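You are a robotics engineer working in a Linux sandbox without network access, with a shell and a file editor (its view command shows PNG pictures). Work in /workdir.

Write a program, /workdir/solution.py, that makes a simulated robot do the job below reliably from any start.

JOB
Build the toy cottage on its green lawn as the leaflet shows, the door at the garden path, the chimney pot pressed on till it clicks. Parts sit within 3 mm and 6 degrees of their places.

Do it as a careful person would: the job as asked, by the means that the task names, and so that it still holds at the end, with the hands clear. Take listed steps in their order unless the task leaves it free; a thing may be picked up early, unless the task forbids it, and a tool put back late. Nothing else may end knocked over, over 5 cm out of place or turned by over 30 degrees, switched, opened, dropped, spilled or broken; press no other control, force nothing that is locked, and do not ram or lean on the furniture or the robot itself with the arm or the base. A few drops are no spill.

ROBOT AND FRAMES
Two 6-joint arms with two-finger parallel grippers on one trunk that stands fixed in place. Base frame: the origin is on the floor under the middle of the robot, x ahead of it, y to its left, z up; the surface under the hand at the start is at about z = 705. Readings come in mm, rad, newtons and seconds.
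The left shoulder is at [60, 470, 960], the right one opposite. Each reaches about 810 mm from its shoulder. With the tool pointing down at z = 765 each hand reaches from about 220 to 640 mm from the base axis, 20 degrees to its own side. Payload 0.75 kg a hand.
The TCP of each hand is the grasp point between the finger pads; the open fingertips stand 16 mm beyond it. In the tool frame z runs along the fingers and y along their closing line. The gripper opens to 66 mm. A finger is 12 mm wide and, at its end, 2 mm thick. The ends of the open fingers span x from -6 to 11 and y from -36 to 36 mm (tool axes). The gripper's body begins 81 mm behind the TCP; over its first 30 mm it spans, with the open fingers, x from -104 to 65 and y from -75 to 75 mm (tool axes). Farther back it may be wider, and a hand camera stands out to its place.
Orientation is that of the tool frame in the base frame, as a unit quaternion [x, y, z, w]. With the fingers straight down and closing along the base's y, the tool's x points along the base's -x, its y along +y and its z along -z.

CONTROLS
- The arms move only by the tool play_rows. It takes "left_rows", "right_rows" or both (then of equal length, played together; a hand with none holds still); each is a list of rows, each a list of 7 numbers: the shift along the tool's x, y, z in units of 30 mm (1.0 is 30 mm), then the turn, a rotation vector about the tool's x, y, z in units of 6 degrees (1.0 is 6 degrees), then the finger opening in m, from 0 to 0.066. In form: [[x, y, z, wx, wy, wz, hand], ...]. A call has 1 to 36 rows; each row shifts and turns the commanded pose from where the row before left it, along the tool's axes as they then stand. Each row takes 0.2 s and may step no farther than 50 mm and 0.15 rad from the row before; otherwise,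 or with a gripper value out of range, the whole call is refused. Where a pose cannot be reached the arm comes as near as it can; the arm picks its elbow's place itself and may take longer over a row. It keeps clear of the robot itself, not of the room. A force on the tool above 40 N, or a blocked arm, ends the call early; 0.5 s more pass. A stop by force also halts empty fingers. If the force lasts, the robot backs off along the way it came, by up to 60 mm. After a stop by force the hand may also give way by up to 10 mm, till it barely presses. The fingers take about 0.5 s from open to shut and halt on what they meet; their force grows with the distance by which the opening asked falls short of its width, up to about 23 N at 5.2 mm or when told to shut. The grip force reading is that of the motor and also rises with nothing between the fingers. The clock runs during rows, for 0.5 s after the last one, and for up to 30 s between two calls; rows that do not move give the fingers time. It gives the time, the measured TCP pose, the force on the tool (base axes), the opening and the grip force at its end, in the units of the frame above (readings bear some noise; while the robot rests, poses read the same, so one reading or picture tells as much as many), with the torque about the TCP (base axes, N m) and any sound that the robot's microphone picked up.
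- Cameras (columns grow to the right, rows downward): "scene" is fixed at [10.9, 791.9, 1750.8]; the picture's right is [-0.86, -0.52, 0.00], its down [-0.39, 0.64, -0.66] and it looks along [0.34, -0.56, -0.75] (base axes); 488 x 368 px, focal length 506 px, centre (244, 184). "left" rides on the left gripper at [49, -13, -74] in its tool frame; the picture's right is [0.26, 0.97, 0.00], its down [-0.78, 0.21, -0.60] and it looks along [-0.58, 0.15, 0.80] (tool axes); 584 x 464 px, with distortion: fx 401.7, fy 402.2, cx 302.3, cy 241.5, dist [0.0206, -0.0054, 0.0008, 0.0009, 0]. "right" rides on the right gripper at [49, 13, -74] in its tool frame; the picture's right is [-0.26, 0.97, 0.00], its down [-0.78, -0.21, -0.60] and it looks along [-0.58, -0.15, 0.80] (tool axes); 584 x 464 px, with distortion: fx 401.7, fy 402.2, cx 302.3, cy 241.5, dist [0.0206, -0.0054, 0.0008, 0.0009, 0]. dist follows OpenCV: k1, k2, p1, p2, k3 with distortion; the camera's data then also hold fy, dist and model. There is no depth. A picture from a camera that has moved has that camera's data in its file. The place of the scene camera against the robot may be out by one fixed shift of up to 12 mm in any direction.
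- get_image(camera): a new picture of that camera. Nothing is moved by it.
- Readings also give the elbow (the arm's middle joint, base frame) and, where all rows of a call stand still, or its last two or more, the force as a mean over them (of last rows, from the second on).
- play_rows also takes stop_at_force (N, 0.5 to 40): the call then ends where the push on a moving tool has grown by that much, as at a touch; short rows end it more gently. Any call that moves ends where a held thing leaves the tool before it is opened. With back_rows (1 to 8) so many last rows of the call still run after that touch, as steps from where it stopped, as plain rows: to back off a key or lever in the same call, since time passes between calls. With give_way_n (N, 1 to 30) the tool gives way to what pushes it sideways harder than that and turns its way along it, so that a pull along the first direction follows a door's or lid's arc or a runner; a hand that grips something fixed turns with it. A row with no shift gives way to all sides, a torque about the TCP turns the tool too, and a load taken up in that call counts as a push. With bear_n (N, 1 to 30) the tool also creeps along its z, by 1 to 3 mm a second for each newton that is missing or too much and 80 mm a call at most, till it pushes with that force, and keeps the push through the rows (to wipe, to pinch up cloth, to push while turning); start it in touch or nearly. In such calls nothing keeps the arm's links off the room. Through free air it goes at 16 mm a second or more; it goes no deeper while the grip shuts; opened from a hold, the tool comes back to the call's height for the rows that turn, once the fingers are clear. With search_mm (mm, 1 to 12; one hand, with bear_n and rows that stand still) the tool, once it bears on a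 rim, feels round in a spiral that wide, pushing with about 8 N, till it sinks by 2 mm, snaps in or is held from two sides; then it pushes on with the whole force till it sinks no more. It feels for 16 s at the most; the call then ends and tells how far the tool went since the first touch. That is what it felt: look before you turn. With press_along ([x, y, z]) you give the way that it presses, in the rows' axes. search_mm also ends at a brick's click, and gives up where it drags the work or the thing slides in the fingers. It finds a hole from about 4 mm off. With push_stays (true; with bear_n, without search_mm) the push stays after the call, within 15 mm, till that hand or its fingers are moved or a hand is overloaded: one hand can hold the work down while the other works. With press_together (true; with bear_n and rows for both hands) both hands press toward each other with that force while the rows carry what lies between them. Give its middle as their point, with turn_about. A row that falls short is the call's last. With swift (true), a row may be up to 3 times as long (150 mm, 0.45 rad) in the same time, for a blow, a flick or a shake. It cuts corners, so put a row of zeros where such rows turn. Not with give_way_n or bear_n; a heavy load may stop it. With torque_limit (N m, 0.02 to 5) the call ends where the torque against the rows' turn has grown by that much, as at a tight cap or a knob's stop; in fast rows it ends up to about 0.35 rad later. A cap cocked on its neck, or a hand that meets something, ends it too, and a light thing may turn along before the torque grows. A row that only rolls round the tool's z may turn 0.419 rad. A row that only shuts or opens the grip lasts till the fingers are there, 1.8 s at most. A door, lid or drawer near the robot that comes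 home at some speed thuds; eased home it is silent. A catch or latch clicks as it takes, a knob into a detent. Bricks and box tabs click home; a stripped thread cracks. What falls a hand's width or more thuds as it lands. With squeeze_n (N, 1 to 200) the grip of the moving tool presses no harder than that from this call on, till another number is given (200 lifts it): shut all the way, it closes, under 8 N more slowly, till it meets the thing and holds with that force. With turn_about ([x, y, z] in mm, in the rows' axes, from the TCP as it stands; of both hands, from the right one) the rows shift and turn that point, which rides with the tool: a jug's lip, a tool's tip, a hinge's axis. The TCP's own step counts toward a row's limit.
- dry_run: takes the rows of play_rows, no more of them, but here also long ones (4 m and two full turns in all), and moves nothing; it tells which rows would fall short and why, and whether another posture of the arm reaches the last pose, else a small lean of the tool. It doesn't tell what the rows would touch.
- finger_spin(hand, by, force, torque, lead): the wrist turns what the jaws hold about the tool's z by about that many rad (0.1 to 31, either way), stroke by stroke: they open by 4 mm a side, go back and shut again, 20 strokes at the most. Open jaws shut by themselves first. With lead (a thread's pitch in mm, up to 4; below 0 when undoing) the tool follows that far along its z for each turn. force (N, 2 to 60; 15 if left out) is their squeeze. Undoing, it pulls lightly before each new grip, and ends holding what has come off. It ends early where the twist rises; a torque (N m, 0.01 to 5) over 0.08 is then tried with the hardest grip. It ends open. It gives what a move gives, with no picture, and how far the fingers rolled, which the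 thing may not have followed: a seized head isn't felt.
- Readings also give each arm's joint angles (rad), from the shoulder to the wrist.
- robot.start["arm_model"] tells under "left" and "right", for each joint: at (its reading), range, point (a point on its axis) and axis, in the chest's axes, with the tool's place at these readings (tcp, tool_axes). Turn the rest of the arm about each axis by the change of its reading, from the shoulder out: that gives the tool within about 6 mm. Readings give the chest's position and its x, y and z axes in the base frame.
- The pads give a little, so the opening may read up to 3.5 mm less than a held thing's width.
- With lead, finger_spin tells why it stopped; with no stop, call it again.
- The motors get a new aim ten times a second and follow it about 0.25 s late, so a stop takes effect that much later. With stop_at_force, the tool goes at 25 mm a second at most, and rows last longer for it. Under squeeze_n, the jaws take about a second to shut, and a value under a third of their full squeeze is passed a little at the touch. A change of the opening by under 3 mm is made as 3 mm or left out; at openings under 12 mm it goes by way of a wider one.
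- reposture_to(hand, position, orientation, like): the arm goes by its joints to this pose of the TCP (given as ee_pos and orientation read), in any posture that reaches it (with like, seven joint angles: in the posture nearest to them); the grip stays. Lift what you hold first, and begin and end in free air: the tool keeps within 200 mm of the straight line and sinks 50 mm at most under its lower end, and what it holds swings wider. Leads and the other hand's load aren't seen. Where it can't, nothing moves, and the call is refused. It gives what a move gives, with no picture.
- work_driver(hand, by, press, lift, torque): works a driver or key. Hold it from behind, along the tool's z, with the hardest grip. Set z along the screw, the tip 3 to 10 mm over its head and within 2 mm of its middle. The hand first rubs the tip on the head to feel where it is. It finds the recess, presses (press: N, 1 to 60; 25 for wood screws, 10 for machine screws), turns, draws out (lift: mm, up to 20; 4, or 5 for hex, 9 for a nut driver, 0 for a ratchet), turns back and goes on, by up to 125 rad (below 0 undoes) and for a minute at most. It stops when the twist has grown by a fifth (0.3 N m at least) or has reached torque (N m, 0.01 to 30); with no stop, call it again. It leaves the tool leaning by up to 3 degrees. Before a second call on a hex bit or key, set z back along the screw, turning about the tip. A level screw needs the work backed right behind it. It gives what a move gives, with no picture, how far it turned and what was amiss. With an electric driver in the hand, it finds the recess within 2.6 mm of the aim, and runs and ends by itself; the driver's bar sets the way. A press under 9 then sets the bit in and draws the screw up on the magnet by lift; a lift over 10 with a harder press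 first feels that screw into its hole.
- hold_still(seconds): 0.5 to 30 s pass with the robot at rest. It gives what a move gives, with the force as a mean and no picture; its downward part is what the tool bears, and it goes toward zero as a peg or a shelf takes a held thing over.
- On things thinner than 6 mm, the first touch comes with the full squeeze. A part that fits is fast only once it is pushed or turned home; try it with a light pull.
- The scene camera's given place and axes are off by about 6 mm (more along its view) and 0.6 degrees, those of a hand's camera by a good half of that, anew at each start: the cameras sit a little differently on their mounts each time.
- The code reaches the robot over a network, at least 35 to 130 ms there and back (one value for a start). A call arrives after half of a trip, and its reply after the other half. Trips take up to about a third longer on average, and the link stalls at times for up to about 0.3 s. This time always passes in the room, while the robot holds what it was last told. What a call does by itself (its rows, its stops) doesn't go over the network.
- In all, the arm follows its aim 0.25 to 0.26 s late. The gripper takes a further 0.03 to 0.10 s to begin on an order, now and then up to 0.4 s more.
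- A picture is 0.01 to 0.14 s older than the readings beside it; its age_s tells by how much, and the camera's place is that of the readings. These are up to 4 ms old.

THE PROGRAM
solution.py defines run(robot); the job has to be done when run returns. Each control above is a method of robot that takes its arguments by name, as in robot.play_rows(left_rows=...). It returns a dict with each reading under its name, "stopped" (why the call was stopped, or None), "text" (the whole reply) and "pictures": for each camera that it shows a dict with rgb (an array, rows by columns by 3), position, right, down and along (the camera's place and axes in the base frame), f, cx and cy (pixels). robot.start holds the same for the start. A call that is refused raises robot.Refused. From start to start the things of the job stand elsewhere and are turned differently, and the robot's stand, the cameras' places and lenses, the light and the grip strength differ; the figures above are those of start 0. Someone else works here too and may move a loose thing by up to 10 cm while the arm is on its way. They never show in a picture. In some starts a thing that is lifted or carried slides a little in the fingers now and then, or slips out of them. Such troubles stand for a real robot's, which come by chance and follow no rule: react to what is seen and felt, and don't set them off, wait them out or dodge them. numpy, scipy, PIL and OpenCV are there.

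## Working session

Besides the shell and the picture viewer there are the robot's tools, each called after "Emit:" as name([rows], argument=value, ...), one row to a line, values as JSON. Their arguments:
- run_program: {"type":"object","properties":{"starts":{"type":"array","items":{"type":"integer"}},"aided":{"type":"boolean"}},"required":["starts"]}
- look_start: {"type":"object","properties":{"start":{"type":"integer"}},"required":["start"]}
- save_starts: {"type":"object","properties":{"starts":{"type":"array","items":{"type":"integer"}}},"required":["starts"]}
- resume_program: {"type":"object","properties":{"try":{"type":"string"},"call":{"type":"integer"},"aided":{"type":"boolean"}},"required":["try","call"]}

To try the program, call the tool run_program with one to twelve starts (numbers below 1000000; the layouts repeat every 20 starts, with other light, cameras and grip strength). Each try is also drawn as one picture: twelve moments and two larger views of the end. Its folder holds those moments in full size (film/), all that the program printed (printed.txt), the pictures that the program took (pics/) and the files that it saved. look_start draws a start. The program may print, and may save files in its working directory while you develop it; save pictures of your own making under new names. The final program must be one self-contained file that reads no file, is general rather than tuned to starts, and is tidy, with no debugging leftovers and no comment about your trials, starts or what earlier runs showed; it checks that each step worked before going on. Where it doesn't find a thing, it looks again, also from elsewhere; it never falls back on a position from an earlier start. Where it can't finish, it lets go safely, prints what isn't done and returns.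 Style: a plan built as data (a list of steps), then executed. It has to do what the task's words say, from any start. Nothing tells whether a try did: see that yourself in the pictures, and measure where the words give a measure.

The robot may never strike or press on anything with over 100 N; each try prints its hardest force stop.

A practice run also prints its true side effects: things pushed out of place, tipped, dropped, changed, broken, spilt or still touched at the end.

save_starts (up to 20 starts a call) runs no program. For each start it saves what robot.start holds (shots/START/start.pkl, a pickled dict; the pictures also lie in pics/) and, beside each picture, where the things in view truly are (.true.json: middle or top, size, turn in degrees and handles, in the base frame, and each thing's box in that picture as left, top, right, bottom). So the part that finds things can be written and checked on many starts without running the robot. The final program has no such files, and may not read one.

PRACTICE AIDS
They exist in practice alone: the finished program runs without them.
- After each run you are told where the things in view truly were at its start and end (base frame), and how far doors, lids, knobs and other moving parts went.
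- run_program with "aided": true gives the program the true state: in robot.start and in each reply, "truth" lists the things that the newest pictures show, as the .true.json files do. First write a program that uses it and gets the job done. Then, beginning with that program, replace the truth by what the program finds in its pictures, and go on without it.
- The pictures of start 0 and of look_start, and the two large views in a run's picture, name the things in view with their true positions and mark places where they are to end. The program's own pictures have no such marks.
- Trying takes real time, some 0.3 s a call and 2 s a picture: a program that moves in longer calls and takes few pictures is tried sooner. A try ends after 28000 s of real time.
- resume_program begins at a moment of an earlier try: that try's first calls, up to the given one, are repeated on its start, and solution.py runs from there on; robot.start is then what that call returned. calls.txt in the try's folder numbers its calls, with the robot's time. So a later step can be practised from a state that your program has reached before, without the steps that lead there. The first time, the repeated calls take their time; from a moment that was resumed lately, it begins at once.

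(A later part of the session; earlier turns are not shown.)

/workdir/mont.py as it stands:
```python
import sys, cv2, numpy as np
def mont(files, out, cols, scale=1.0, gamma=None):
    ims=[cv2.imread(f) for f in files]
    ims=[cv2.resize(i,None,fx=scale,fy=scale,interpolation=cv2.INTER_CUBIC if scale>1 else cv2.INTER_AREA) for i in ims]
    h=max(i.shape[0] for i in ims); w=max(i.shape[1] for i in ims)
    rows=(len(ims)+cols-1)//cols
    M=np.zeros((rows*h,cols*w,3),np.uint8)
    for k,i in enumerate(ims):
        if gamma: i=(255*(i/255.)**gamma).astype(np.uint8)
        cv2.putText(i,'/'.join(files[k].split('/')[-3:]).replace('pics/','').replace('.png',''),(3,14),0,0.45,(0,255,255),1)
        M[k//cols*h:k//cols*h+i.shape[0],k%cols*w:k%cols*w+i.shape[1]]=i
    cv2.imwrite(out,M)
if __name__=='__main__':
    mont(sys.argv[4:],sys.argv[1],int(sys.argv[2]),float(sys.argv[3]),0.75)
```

View /workdir/v/a.png

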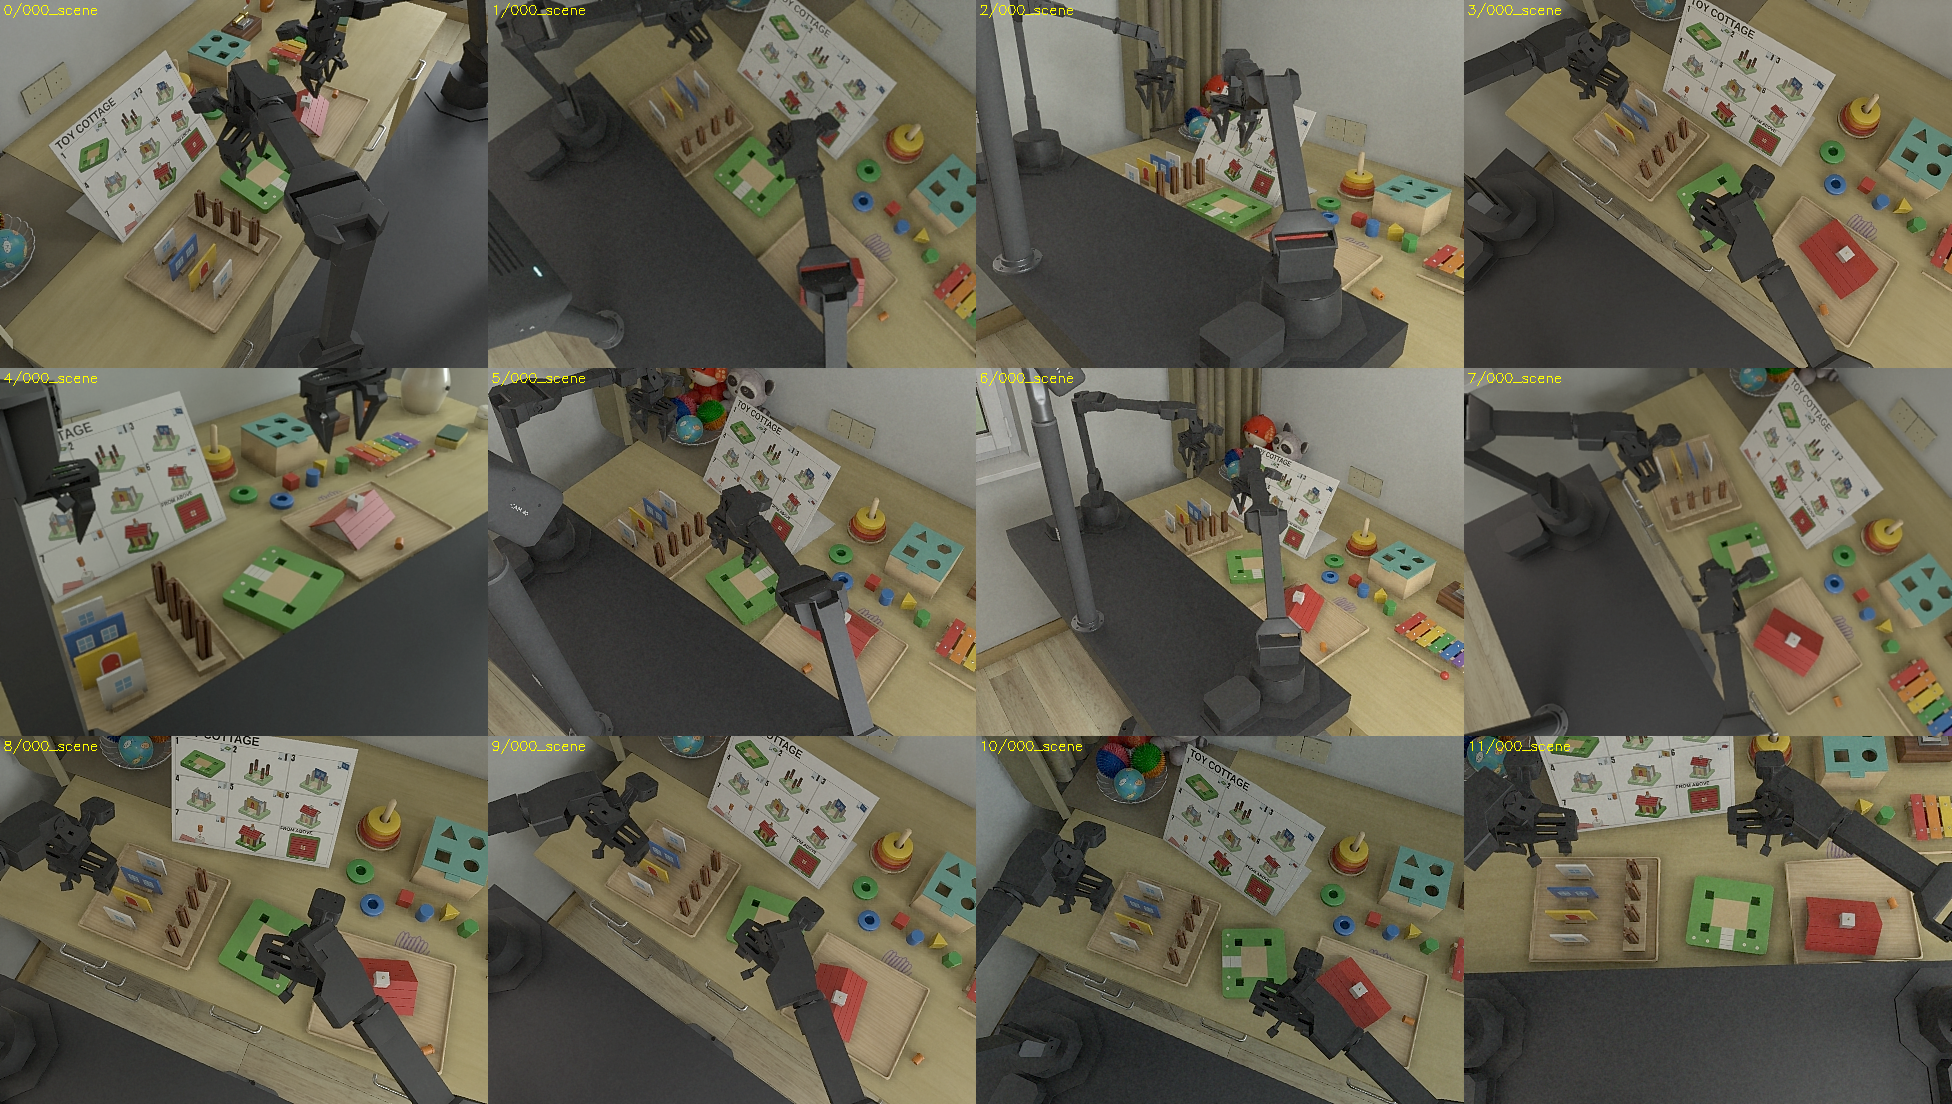

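View /workdir/v/b.png

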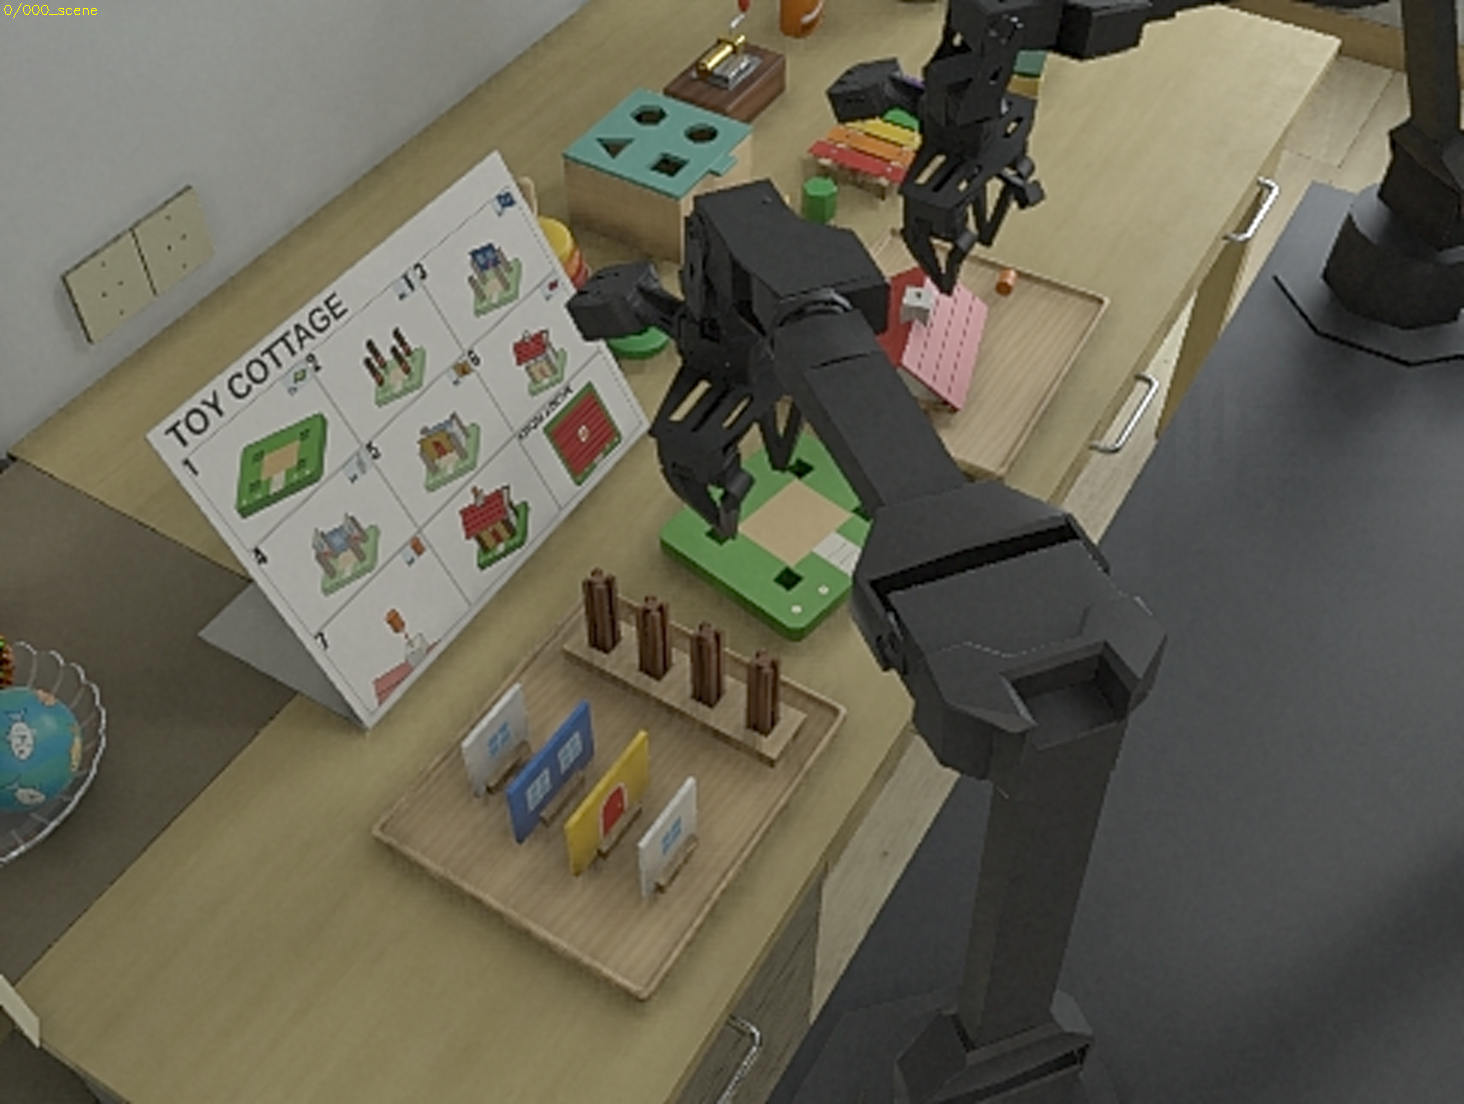

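```bash
cd /workdir; python3 mont.py v/a.png 4 0.8 shots/{0..11}/pics/000_left.png; python3 mont.py v/b.png 4 0.8 shots/{0..11}/pics/000_right.png
python3 - <<'E'
import json,pickle,numpy as np
for s in range(20):
    t=json.load(open(f'shots/{s}/pics/000_scene.true.json'))['things']
    d=pickle.load(open(f'shots/{s}/start.pkl','rb'))
    o=[]
    for n in ['cottage lawn','cottage yellow','cottage roof','chimney pot','leaflet']:
        for x in t:
            if x['name'].startswith(n): o.append('%s %s %d'%(n[-4:],[int(a) for a in x['centre']],x['yaw'])+(' t%d'%x['tilt'] if x['tilt'] else ''))
    o+= ['tray %s %d'%([int(a) for a in x['centre']],x['yaw']) for x in t if 'tray' in x['name']]
    print(s,' | '.join(o))
for s in range(20):
    d=pickle.load(open(f'shots/{s}/start.pkl','rb'))
    p=d['pictures']
    print(s,d['left_ee_pos'],d['right_ee_pos'],d['chest position'],d['arm_model']['left']['point'][1],p['left']['f'],p['left']['rgb'].shape,p['left']['dist'][:2],p['right']['f'],p['scene']['position'],p['scene']['f'],p['scene']['rgb'].shape)
E
```

```text
0 lawn [441, -9, 716] -101 | llow [409, 334, 748] -91 | roof [459, -287, 752] -74 |  pot [421, -431, 720] -79 t88 | tray [435, 289, 716] -91 | tray [440, -313, 712] -88
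1 lawn [355, 84, 716] -83 | llow [311, 408, 748] -93 | roof [305, -269, 752] 138 |  pot [347, -426, 714] 89 t88 | flet [655, 186, 838] -87 | tray [336, 362, 716] -93 | tray [314, -242, 712] -88
2 lawn [418, 55, 716] -87 | llow [357, 368, 748] -90 | roof [419, -165, 752] -176 |  pot [372, -451, 714] 171 t88 | flet [649, 187, 838] -95 | tray [384, 323, 716] -90 | tray [379, -239, 712] -87
3 lawn [401, 100, 716] -112 | llow [409, 447, 748] -93 | roof [463, -226, 752] -109 |  pot [331, -260, 720] -129 t88 | flet [689, 240, 838] -90 | tray [433, 401, 716] -93 | tray [423, -208, 712] -92
4 lawn [346, -18, 716] 109 | llow [359, 336, 748] -95 | roof [415, -283, 752] -79 |  pot [298, -302, 720] -56 t88 | flet [693, 143, 838] -86 | tray [382, 289, 716] -95 | tray [394, -307, 712] -93
5 lawn [352, 27, 716] 75 | llow [311, 399, 748] -94 | roof [396, -246, 752] 89 |  pot [248, -243, 720] 165 t88 | flet [654, 187, 838] -100 | tray [335, 353, 716] -94 | tray [343, -258, 712] -91
6 lawn [421, 34, 716] -32 | llow [367, 413, 748] -94 | roof [375, -228, 752] -153 |  pot [325, -386, 720] 51 t88 | flet [675, 182, 838] -85 | tray [391, 366, 716] -94 | tray [364, -270, 712] -89
7 lawn [441, 143, 716] 77 | llow [416, 507, 748] -100 | roof [418, -139, 752] -63 |  pot [444, -340, 715] -23 t88 | tray [435, 458, 716] -100 | tray [435, -150, 712] -90
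8 lawn [484, 81, 716] -7 | llow [458, 425, 748] -90 | roof [488, -182, 752] -71 |  pot [393, -326, 720] 128 t88 | tray [485, 380, 716] -90 | tray [470, -208, 712] -85
9 lawn [520, -3, 716] -77 | llow [459, 343, 748] -86 | roof [438, -252, 752] 12 |  pot [436, -489, 715] -118 t88 | tray [489, 300, 716] -86 | tray [473, -297, 712] -87
10 lawn [439, 127, 716] -158 | llow [410, 463, 748] -89 | roof [452, -139, 752] 54 |  pot [442, -289, 720] -90 t88 | tray [455, -166, 712] -90 | tray [438, 419, 716] -89
11 lawn [314, -53, 716] -100 | llow [314, 311, 748] -91 | roof [280, -311, 752] -96 |  pot [332, -442, 720] 17 t88 | tray [340, 266, 716] -91 | tray [322, -345, 712] -88
12 lawn [473, 45, 716] 77 | llow [458, 425, 748] -90 | roof [519, -216, 752] -100 |  pot [388, -162, 720] -145 t88 | tray [485, 380, 716] -90 | tray [485, -245, 712] -92
13 lawn [444, -18, 716] 2 | llow [414, 287, 748] -91 | roof [384, -239, 752] 104 | flet [722, 146, 838] -98 | tray [424, -279, 712] -91 | tray [440, 242, 716] -91
14 lawn [353, -23, 716] -79 | llow [363, 345, 748] -96 | roof [425, -302, 752] -2 |  pot [315, -350, 720] 99 t88 | flet [655, 121, 838] -92 | tray [386, 298, 716] -96 | tray [401, -301, 712] -89
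15 lawn [443, 81, 716] -89 | llow [417, 401, 748] -91 | roof [470, -282, 752] 179 |  pot [379, -387, 714] 142 t88 | flet [729, 239, 838] -82 | tray [443, 355, 716] -91 | tray [435, -200, 712] -90
16 lawn [422, 45, 716] -179 | llow [365, 379, 748] -100 | roof [362, -209, 752] -33 |  pot [288, -446, 714] -168 t88 | flet [701, 201, 838] -99 | tray [384, 330, 716] -100 | tray [385, -250, 712] -90
17 lawn [498, 21, 716] 20 | llow [467, 382, 748] -93 | roof [522, -257, 752] -78 |  pot [398, -301, 720] 60 t88 | tray [492, 336, 716] -93 | tray [501, -281, 712] -92
18 lawn [343, 46, 716] 103 | llow [360, 372, 748] -91 | roof [368, -201, 752] -18 |  pot [326, -352, 723] -93 | flet [665, 199, 838] -85 | tray [387, 327, 716] -91 | tray [391, -256, 712] -93
19 lawn [417, 46, 716] -90 | llow [358, 375, 748] -90 | roof [381, -278, 752] 156 | flet [686, 175, 838] -97 | tray [385, 330, 716] -90 | tray [394, -276, 712] -94
0 [349.6, 229.3, 1042.7] [343.7, -83.4, 1012.8] [0.0, -0.0, 960.1] [60.0, 470.0, 0.0] 401.7 (464, 584, 3) [ 0.0206 -0.0054] 401.7 [  10.9  791.9 1750.8] 505.5 (368, 488, 3)
1 [369.1, 374.5, 1018.2] [353.6, -7.0, 970.5] [-0.1, -0.1, 960.1] [60.0, 470.0, 0.0] 401.7 (464, 584, 3) [ 0.0206 -0.0054] 401.7 [ -26.6 -243.9 2094.4] 505.5 (368, 488, 3)
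2 [369.6, 323.0, 973.3] [353.4, -13.2, 959.6] [0.1, -0.1, 960.1] [60.0, 470.0, 0.0] 401.7 (464, 584, 3) [ 0.0206 -0.0054] 401.7 [-507.3 -879.4 1372.9] 505.5 (368, 488, 3)
3 [390.9, 425.3, 958.6] [289.4, 12.6, 978.5] [0.0, -0.1, 960.1] [60.0, 470.0, 0.0] 401.7 (464, 584, 3) [ 0.0206 -0.0054] 401.7 [ 116.7  -47.6 1753.6] 401.2 (368, 488, 3)
4 [429.2, 350.7, 952.7] [284.0, -57.7, 1043.3] [-0.1, 0.0, 960.1] [60.0, 470.0, 0.0] 401.7 (464, 584, 3) [ 0.0206 -0.0054] 401.7 [-188.4  486.6 1385.2] 505.5 (368, 488, 3)
5 [427.0, 414.9, 1010.4] [287.9, 20.7, 921.6] [0.0, 0.0, 960.1] [60.0, 470.0, 0.0] 401.7 (464, 584, 3) [ 0.0206 -0.0054] 401.7 [-298.3 -454.  1891.3] 505.5 (368, 488, 3)
6 [346.4, 288.2, 1022.7] [353.8, 1.2, 968.3] [0.0, -0.2, 959.9] [60.0, 470.0, 0.0] 401.7 (464, 584, 3) [ 0.0206 -0.0054] 401.7 [ -517.3 -1042.8  1809.9] 505.5 (368, 488, 3)
7 [271.5, 392.0, 970.8] [287.2, 30.5, 921.1] [-0.1, -0.2, 959.9] [60.0, 470.0, 0.0] 401.7 (464, 584, 3) [ 0.0206 -0.0054] 401.7 [ 166.1  -92.8 1788.5] 362.0 (368, 488, 3)
8 [393.7, 422.9, 951.9] [353.2, -18.0, 999.1] [0.0, -0.1, 960.0] [60.0, 470.0, 0.0] 401.7 (464, 584, 3) [ 0.0206 -0.0054] 401.7 [ 136.8    2.9 1706.4] 438.9 (368, 488, 3)
9 [371.8, 285.7, 1036.6] [344.2, -84.0, 1005.0] [0.1, -0.0, 959.9] [60.0, 470.0, 0.0] 401.7 (464, 584, 3) [ 0.0206 -0.0054] 401.7 [ 151.  -135.5 1785.9] 416.4 (368, 488, 3)
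10 [332.9, 472.6, 1029.8] [287.6, 29.9, 921.5] [0.1, -0.1, 959.9] [60.0, 470.0, 0.0] 401.7 (464, 584, 3) [ 0.0206 -0.0054] 401.7 [ 114.2  103.8 1792. ] 408.4 (368, 488, 3)
11 [359.3, 278.6, 1026.6] [401.5, -114.7, 951.9] [-0.2, 0.1, 959.9] [60.0, 470.0, 0.0] 401.7 (464, 584, 3) [ 0.0206 -0.0054] 401.7 [  66.9    4.1 1735.4] 437.2 (368, 488, 3)
12 [401.5, 371.5, 1032.3] [289.0, -12.7, 945.3] [-0.1, -0.1, 960.0] [60.0, 470.0, 0.0] 401.7 (464, 584, 3) [ 0.0206 -0.0054] 401.7 [ 244.   -79.5 1709.8] 429.6 (368, 488, 3)
13 [425.0, 265.5, 1022.0] [397.8, -126.8, 944.7] [0.3, -0.1, 959.9] [60.0, 470.0, 0.0] 401.7 (464, 584, 3) [ 0.0206 -0.0054] 401.7 [  23.6  -15.6 1743.3] 443.2 (368, 488, 3)
14 [349.4, 296.3, 1034.3] [352.3, -31.8, 964.7] [0.1, 0.0, 960.0] [60.0, 470.0, 0.0] 401.7 (464, 584, 3) [ 0.0206 -0.0054] 401.7 [ 103.2   59.7 1740.5] 486.1 (368, 488, 3)
15 [419.2, 430.3, 950.7] [354.1, -2.0, 992.7] [-0.1, 0.0, 960.2] [60.0, 470.0, 0.0] 401.7 (464, 584, 3) [ 0.0206 -0.0054] 401.7 [ 104.9   87.1 1735.1] 446.3 (368, 488, 3)
16 [361.8, 342.3, 959.4] [351.8, -37.1, 967.7] [-0.1, 0.1, 959.9] [60.0, 470.0, 0.0] 401.7 (464, 584, 3) [ 0.0206 -0.0054] 401.7 [  41.6  184.  1784.5] 411.4 (368, 488, 3)
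17 [347.1, 329.2, 1020.1] [285.5, -48.1, 922.5] [-0.1, 0.0, 960.0] [60.0, 470.0, 0.0] 401.7 (464, 584, 3) [ 0.0206 -0.0054] 401.7 [ 265.9 -110.4 1733.4] 406.2 (368, 488, 3)
18 [363.8, 349.9, 977.5] [289.1, 8.3, 921.8] [-0.1, 0.1, 959.9] [60.0, 470.0, 0.0] 401.7 (464, 584, 3) [ 0.0206 -0.0054] 401.7 [  95.8  -16.8 1716.9] 439.7 (368, 488, 3)
19 [404.3, 413.6, 971.5] [290.0, -16.2, 1049.3] [0.1, -0.1, 959.8] [60.0, 470.0, 0.0] 401.7 (464, 584, 3) [ 0.0206 -0.0054] 401.7 [ -26.5   96.4 2114.9] 505.5 (368, 488, 3)
```

View /workdir/v/a.png

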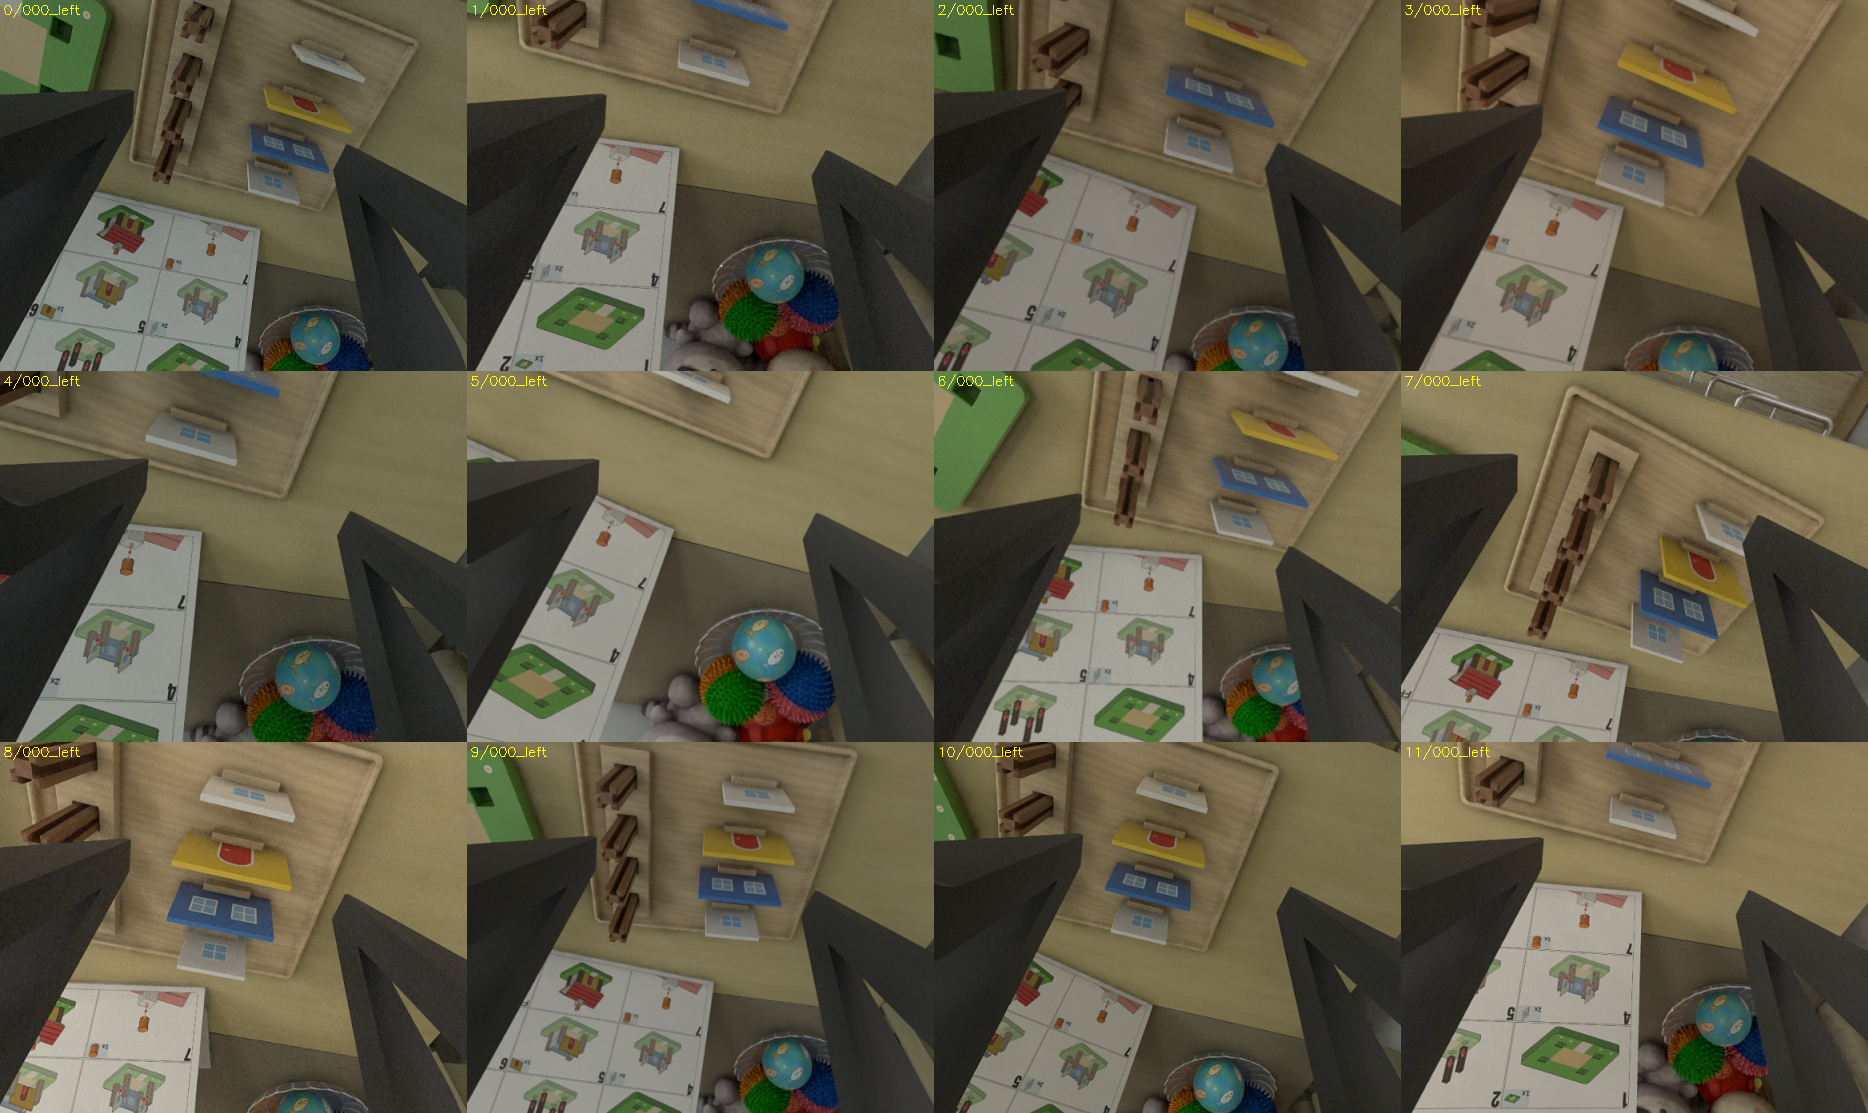

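View /workdir/v/b.png

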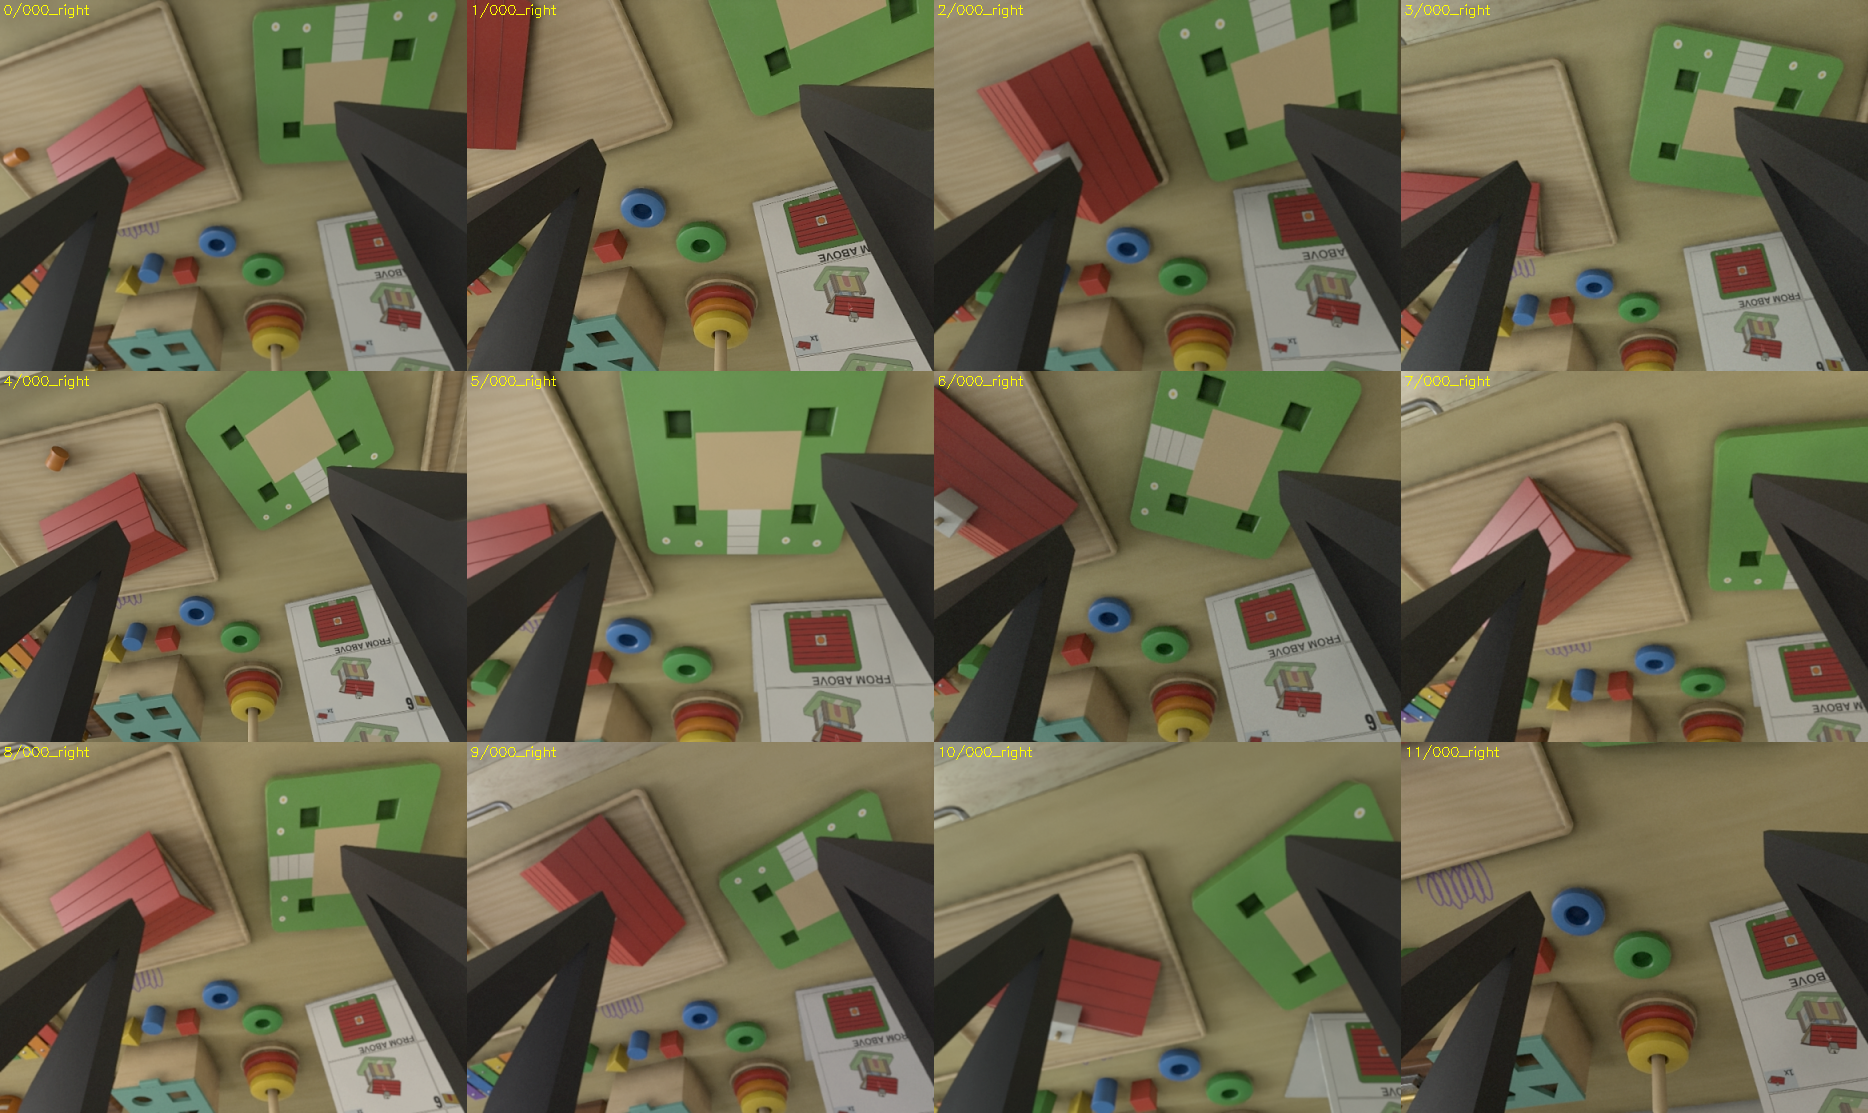

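```bash
cd /workdir; cat > lib0.py <<'E'
import numpy as np, cv2, pickle, json
from scipy.spatial.transform import Rotation as Rot
np.set_printoptions(precision=2, suppress=True, linewidth=160)
DOWN=np.diag([-1.,1,-1])
def Rz(d): return Rot.from_euler('z',d,degrees=True).as_matrix()
def Ry(d): return Rot.from_euler('y',d,degrees=True).as_matrix()
def Rx(d): return Rot.from_euler('x',d,degrees=True).as_matrix()
CAMP={'left':np.array([49,-13,-74.]),'right':np.array([49,13,-74.])}
CAMR={'left':np.array([[0.26,0.97,0],[-0.78,0.21,-0.6],[-0.58,0.15,0.8]]).T,'right':np.array([[-0.26,0.97,0],[-0.78,-0.21,-0.6],[-0.58,-0.15,0.8]]).T}
for k in CAMR: CAMR[k]=Rot.from_matrix(CAMR[k]).as_matrix()
LOG=[]
class Arm:
    def __init__(s,robot,hand):
        s.r=robot;s.h=hand;s.last=robot.start
        s.p,s.R=s.meas(); s.g=0.066
    def meas(s):
        return np.array(s.last[s.h+'_ee_pos'],float),Rot.from_quat(s.last[s.h+'_orientation']).as_matrix()
    def rows(s,p,R,step=40,turn=0.12,n=None):
        d=p-s.p; w=Rot.from_matrix(s.R.T@R).as_rotvec()
        n=n or max(1,int(np.ceil(max(np.linalg.norm(d)/step,np.linalg.norm(w)/turn))))
        out=[];Rk=s.R
        for k in range(n):
            out.append([*(Rk.T@d/n/30),*(np.degrees(w)/n/6),s.g]); Rk=Rk@Rot.from_rotvec(w/n).as_matrix()
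        return [[float(x) for x in r] for r in out]
    def play(s,rows,**k):
        for i in range(0,len(rows),36):
            s.last=s.r.play_rows(**{s.h+'_rows':rows[i:i+36]},**k)
        return s.last
    def go(s,p,R=None,step=40,turn=0.12,tag='',still=0,**k):
        p=np.array(p,float);R=s.R if R is None else R
        s.play(s.rows(p,R,step,turn)+[[0,0,0,0,0,0,s.g]]*still,**k); s.p,s.R=p,R
        s.rep(tag)
    def rep(s,tag=''):
        mp,mR=s.meas()
        print(tag,s.h,'t',s.last['clock'],'cmd',s.p,'err',mp-s.p,'rot',np.degrees(Rot.from_matrix(mR@s.R.T).as_rotvec()),'F',s.last[s.h+'_ft_force'],'op',s.last[s.h+'_opening'],s.last['stopped'],'q',s.last[s.h+'_joint angles'])
    def grip(s,g,n=3,**k):
        s.g=g; s.play([[0,0,0,0,0,0,g]]*n,**k); s.rep('grip')
    def shot(s,tag='',cam=None):
        r=s.r.get_image(camera=cam or s.h); LOG.append((tag,s.h,r)); print('shot',len(LOG),tag); return r
    def look(s,target,dist,R,tag=''):
        al=R@CAMR[s.h][:,2]
        s.go(np.array(target)-al*dist-R@CAMP[s.h],R,tag=tag); return s.shot(tag)
def things(robot,name):
    return [t for t in robot.start['truth'] if name in t['name']]
def dump():
    pickle.dump(LOG,open('log.pkl','wb'))
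E
cat > ex1.py <<'E'
def run(robot):
    L=Arm(robot,'left');Rr=Arm(robot,'right')
    print(robot.start['truth'])
    for i in range(3): L.go(L.p,tag='zero')
    print(L.last['text']); print(L.last.keys())
    # leaflet
    Rr.go([350,-200,1000],DOWN)
    R=Ry(-25)@DOWN
    for y in (300,186,80):
        for z in (900,780):
            x=655+(z-838)*0.6
            L.look([x,y,z],230,R,'leaflet')
    r=L.shot('x');print(r['text'],r.keys())
    L.go([330,250,950],DOWN)
    L.look([330,266,800],200,Ry(30)@DOWN,'posts')
    L.look([305,268,800],130,Ry(30)@DOWN,'posts')
    L.look([305,268,780],160,DOWN,'posts')
    L.go([330,350,950],DOWN)
    L.look([311,408,760],170,DOWN,'panels')
    L.look([311,408,760],200,Ry(30)@DOWN,'panels')
    L.go([330,250,950],DOWN)
    L.look([355,84,727],260,Ry(30)@DOWN,'lawn')
    L.look([355,84,727],160,Ry(30)@DOWN,'lawn')
    L.go([330,300,1000],DOWN)
    Rr.look([305,-269,770],250,Ry(30)@DOWN,'roof')
    Rr.look([305,-269,790],130,Ry(30)@DOWN,'roof')
    Rr.look([305,-269,780],140,Rz(-42)@DOWN,'roof')
    Rr.look([305,-269,760],230,Rz(-42)@Ry(-25)@DOWN,'roof')
    Rr.look([305,-269,760],230,Rz(48)@Ry(-25)@DOWN,'roof')
    Rr.go([330,-350,900],DOWN)
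    Rr.look([347,-426,715],125,DOWN,'pot')
    Rr.look([347,-426,715],125,Rz(60)@DOWN,'pot')
    Rr.look([347,-426,715],125,Rz(-60)@DOWN,'pot')
    dump()
E
cat lib0.py ex1.py > solution.py
```

```text
(no output)
```

Emit:
run_program(starts=[1], aided=true)

```text
start 1: the program ran to its end; ended at 55 s after 52 calls; force stops 0; side effects: none; picture: runs/002_start1/film.png
truly, at the start (base frame, mm): cottage lawn middle [355.0, 84.0, 716.0], turned -83.0 degrees; grooved corner post middle [253.0, 271.0, 760.0], turned -93.0 degrees; grooved corner post middle [305.0, 268.0, 760.0], turned -93.0 degrees; grooved corner post middle [357.0, 266.0, 760.0], turned -93.0 degrees; grooved corner post middle [409.0, 263.0, 760.0], turned -93.0 degrees; cottage blue window panel middle [365.0, 406.0, 748.0], turned -93.0 degrees; cottage short side panel middle [257.0, 411.0, 748.0], turned -93.0 degrees; cottage short side panel middle [419.0, 403.0, 748.0], turned -93.0 degrees; cottage yellow door panel middle [311.0, 408.0, 748.0], turned -93.0 degrees; cottage roof middle [305.0, -269.0, 752.0], turned 138.0 degrees; chimney pot middle [347.0, -426.0, 714.0], turned 89.0 degrees; wooden play tray middle [336.0, 362.0, 716.0], turned -93.0 degrees; blue stacking ring middle [535.0, -170.0, 714.0], turned -90.0 degrees; wooden play tray middle [314.0, -242.0, 712.0], turned -88.0 degrees; green stacking ring middle [615.0, -115.0, 714.0], turned -90.0 degrees; leaflet middle [655.0, 186.0, 838.0], turned -87.0 degrees
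truly, at the end (base frame, mm): cottage lawn middle [355.0, 84.0, 716.0], turned -83.0 degrees; grooved corner post middle [253.0, 271.0, 760.0], turned -93.0 degrees; grooved corner post middle [305.0, 268.0, 760.0], turned -93.0 degrees; grooved corner post middle [357.0, 266.0, 760.0], turned -93.0 degrees; grooved corner post middle [409.0, 263.0, 760.0], turned -93.0 degrees; cottage blue window panel middle [365.0, 406.0, 748.0], turned -93.0 degrees; cottage short side panel middle [257.0, 411.0, 748.0], turned -93.0 degrees; cottage short side panel middle [419.0, 403.0, 748.0], turned -93.0 degrees; cottage yellow door panel middle [311.0, 408.0, 748.0], turned -93.0 degrees; cottage roof middle [305.0, -269.0, 752.0], turned 138.0 degrees; chimney pot middle [347.0, -426.0, 714.0], turned 89.0 degrees; wooden play tray middle [314.0, -242.0, 712.0], turned -88.0 degrees; green hexagon block middle [558.0, -399.0, 724.0], turned -39.0 degrees; glockenspiel mallet middle [462.0, -570.0, 713.0], turned -90.0 degrees; blue cylinder block middle [558.0, -293.0, 724.0], turned -73.0 degrees; yellow triangle block middle [585.0, -343.0, 724.0], turned -56.0 degrees
[-9.2, 0.7, 0.7] op 65.9 None q [0.208, 0.204, 0.0, 2.143, 0.105, 1.295, 0.15]
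shot 12 panels
 left t 28.3 cmd [330. 250. 950.] err [ -9.8  14.5 -21.1] rot [1.15 1.37 0.11] F [1.0, -0.2, -5.1] op 65.9 None q [0.668, 0.024, 0.0, 1.993, 0.0, 1.155, 0.668]
lawn left t 30.1 cmd [334.47  57.42 894.07] err [ -6.57  15.18 -14.07] rot [ 0.33 -0.68 -0.09] F [-11.9, 13.4, -0.4] op 65.9 None q [0.829, 0.771, 0.0, 1.068, 0.367, 1.663, 0.794]
shot 13 lawn
lawn left t 31.5 cmd [344.46  72.64 795.74] err [-6.56 13.06 -7.44] rot [ 0.14 -0.34  0.08] F [3.0, -3.4, 4.1] op 65.9 None q [0.796, 0.899, 0.0, 1.15, 0.363, 1.478, 0.689]
shot 14 lawn
 left t 34.0 cmd [ 330.  300. 1000.] err [ -5.    9.3 -17.4] rot [0.23 0.46 0.  ] F [9.9, -6.9, 0.8] op 65.9 None q [0.545, -0.12, 0.0, 1.969, 0.002, 1.302, 0.543]
roof right t 35.8 cmd [ 285.47 -243.94  927.24] err [2.43 1.04 7.56] rot [ 1.06 -1.29 -0.05] F [1.0, 2.1, 3.1] op 65.9 None q [0.604, 0.218, 0.0, 1.799, 0.291, 1.539, 0.529]
shot 15 roof
roof right t 37.2 cmd [ 297.45 -262.21  829.24] err [2.45 4.51 9.06] rot [ 1.31 -0.68  0.01] F [2.8, 2.9, 4.2] op 65.9 None q [0.553, 0.405, 0.0, 1.895, 0.29, 1.29, 0.401]
shot 16 roof
roof right t 39.5 cmd [ 286.83 -241.45  818.23] err [ 0.37  1.45 -2.53] rot [0.44 0.81 0.06] F [8.9, 7.6, -5.6] op 65.9 None q [0.782, 0.223, 0.0, 2.19, 0.023, 0.733, 1.496]
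shot 17 roof
roof right t 41.1 cmd [ 228.51 -170.51  824.54] err [ 0.89 -1.29  6.36] rot [ 1.24  0.03 -0.12] F [-2.9, -10.3, 2.5] op 65.9 None q [1.276, 0.33, 0.0, 2.021, -0.459, 1.016, 2.302]
shot 18 roof
roof right t 44.1 cmd [ 206.51 -345.49  824.54] err [ 7.39 43.59  1.66] rot [  0.47  -0.36 -21.52] F [3.7, 9.2, -1.8] op 65.9 None q [1.035, -0.199, 0.0, 2.813, -1.033, 0.272, 1.543]
shot 19 roof
 right t 46.4 cmd [ 330. -350.  900.] err [-8.6 -2.9  1.8] rot [  1.15  -0.58 -20.73] F [-10.1, -3.1, -1.4] op 65.9 None q [0.414, -0.096, 0.0, 2.241, 0.014, 0.977, 0.766]
pot right t 48.0 cmd [ 323.73 -419.97  741.2 ] err [-24.43  10.27   3.5 ] rot [  1.5   -0.92 -21.09] F [3.4, 1.2, 5.5] op 65.9 None q [0.234, 0.302, 0.0, 2.513, 0.058, 0.302, 0.546]
shot 20 pot
pot right t 50.7 cmd [ 330.14 -443.13  741.2 ] err [-35.84  10.43   0.4 ] rot [  1.29   0.08 -20.85] F [6.0, 0.8, 0.1] op 65.9 None q [0.141, 0.307, 0.0, 2.534, 0.072, 0.297, -0.609]
shot 21 pot
pot right t 55.0 cmd [ 340.59 -402.84  741.2 ] err [-25.89   0.94   1.9 ] rot [  1.33  -0.23 -20.92] F [-5.3, -2.5, 2.3] op 65.9 None q [0.246, 0.337, 0.0, 2.443, 0.061, 0.351, 1.6]
shot 22 pot
```

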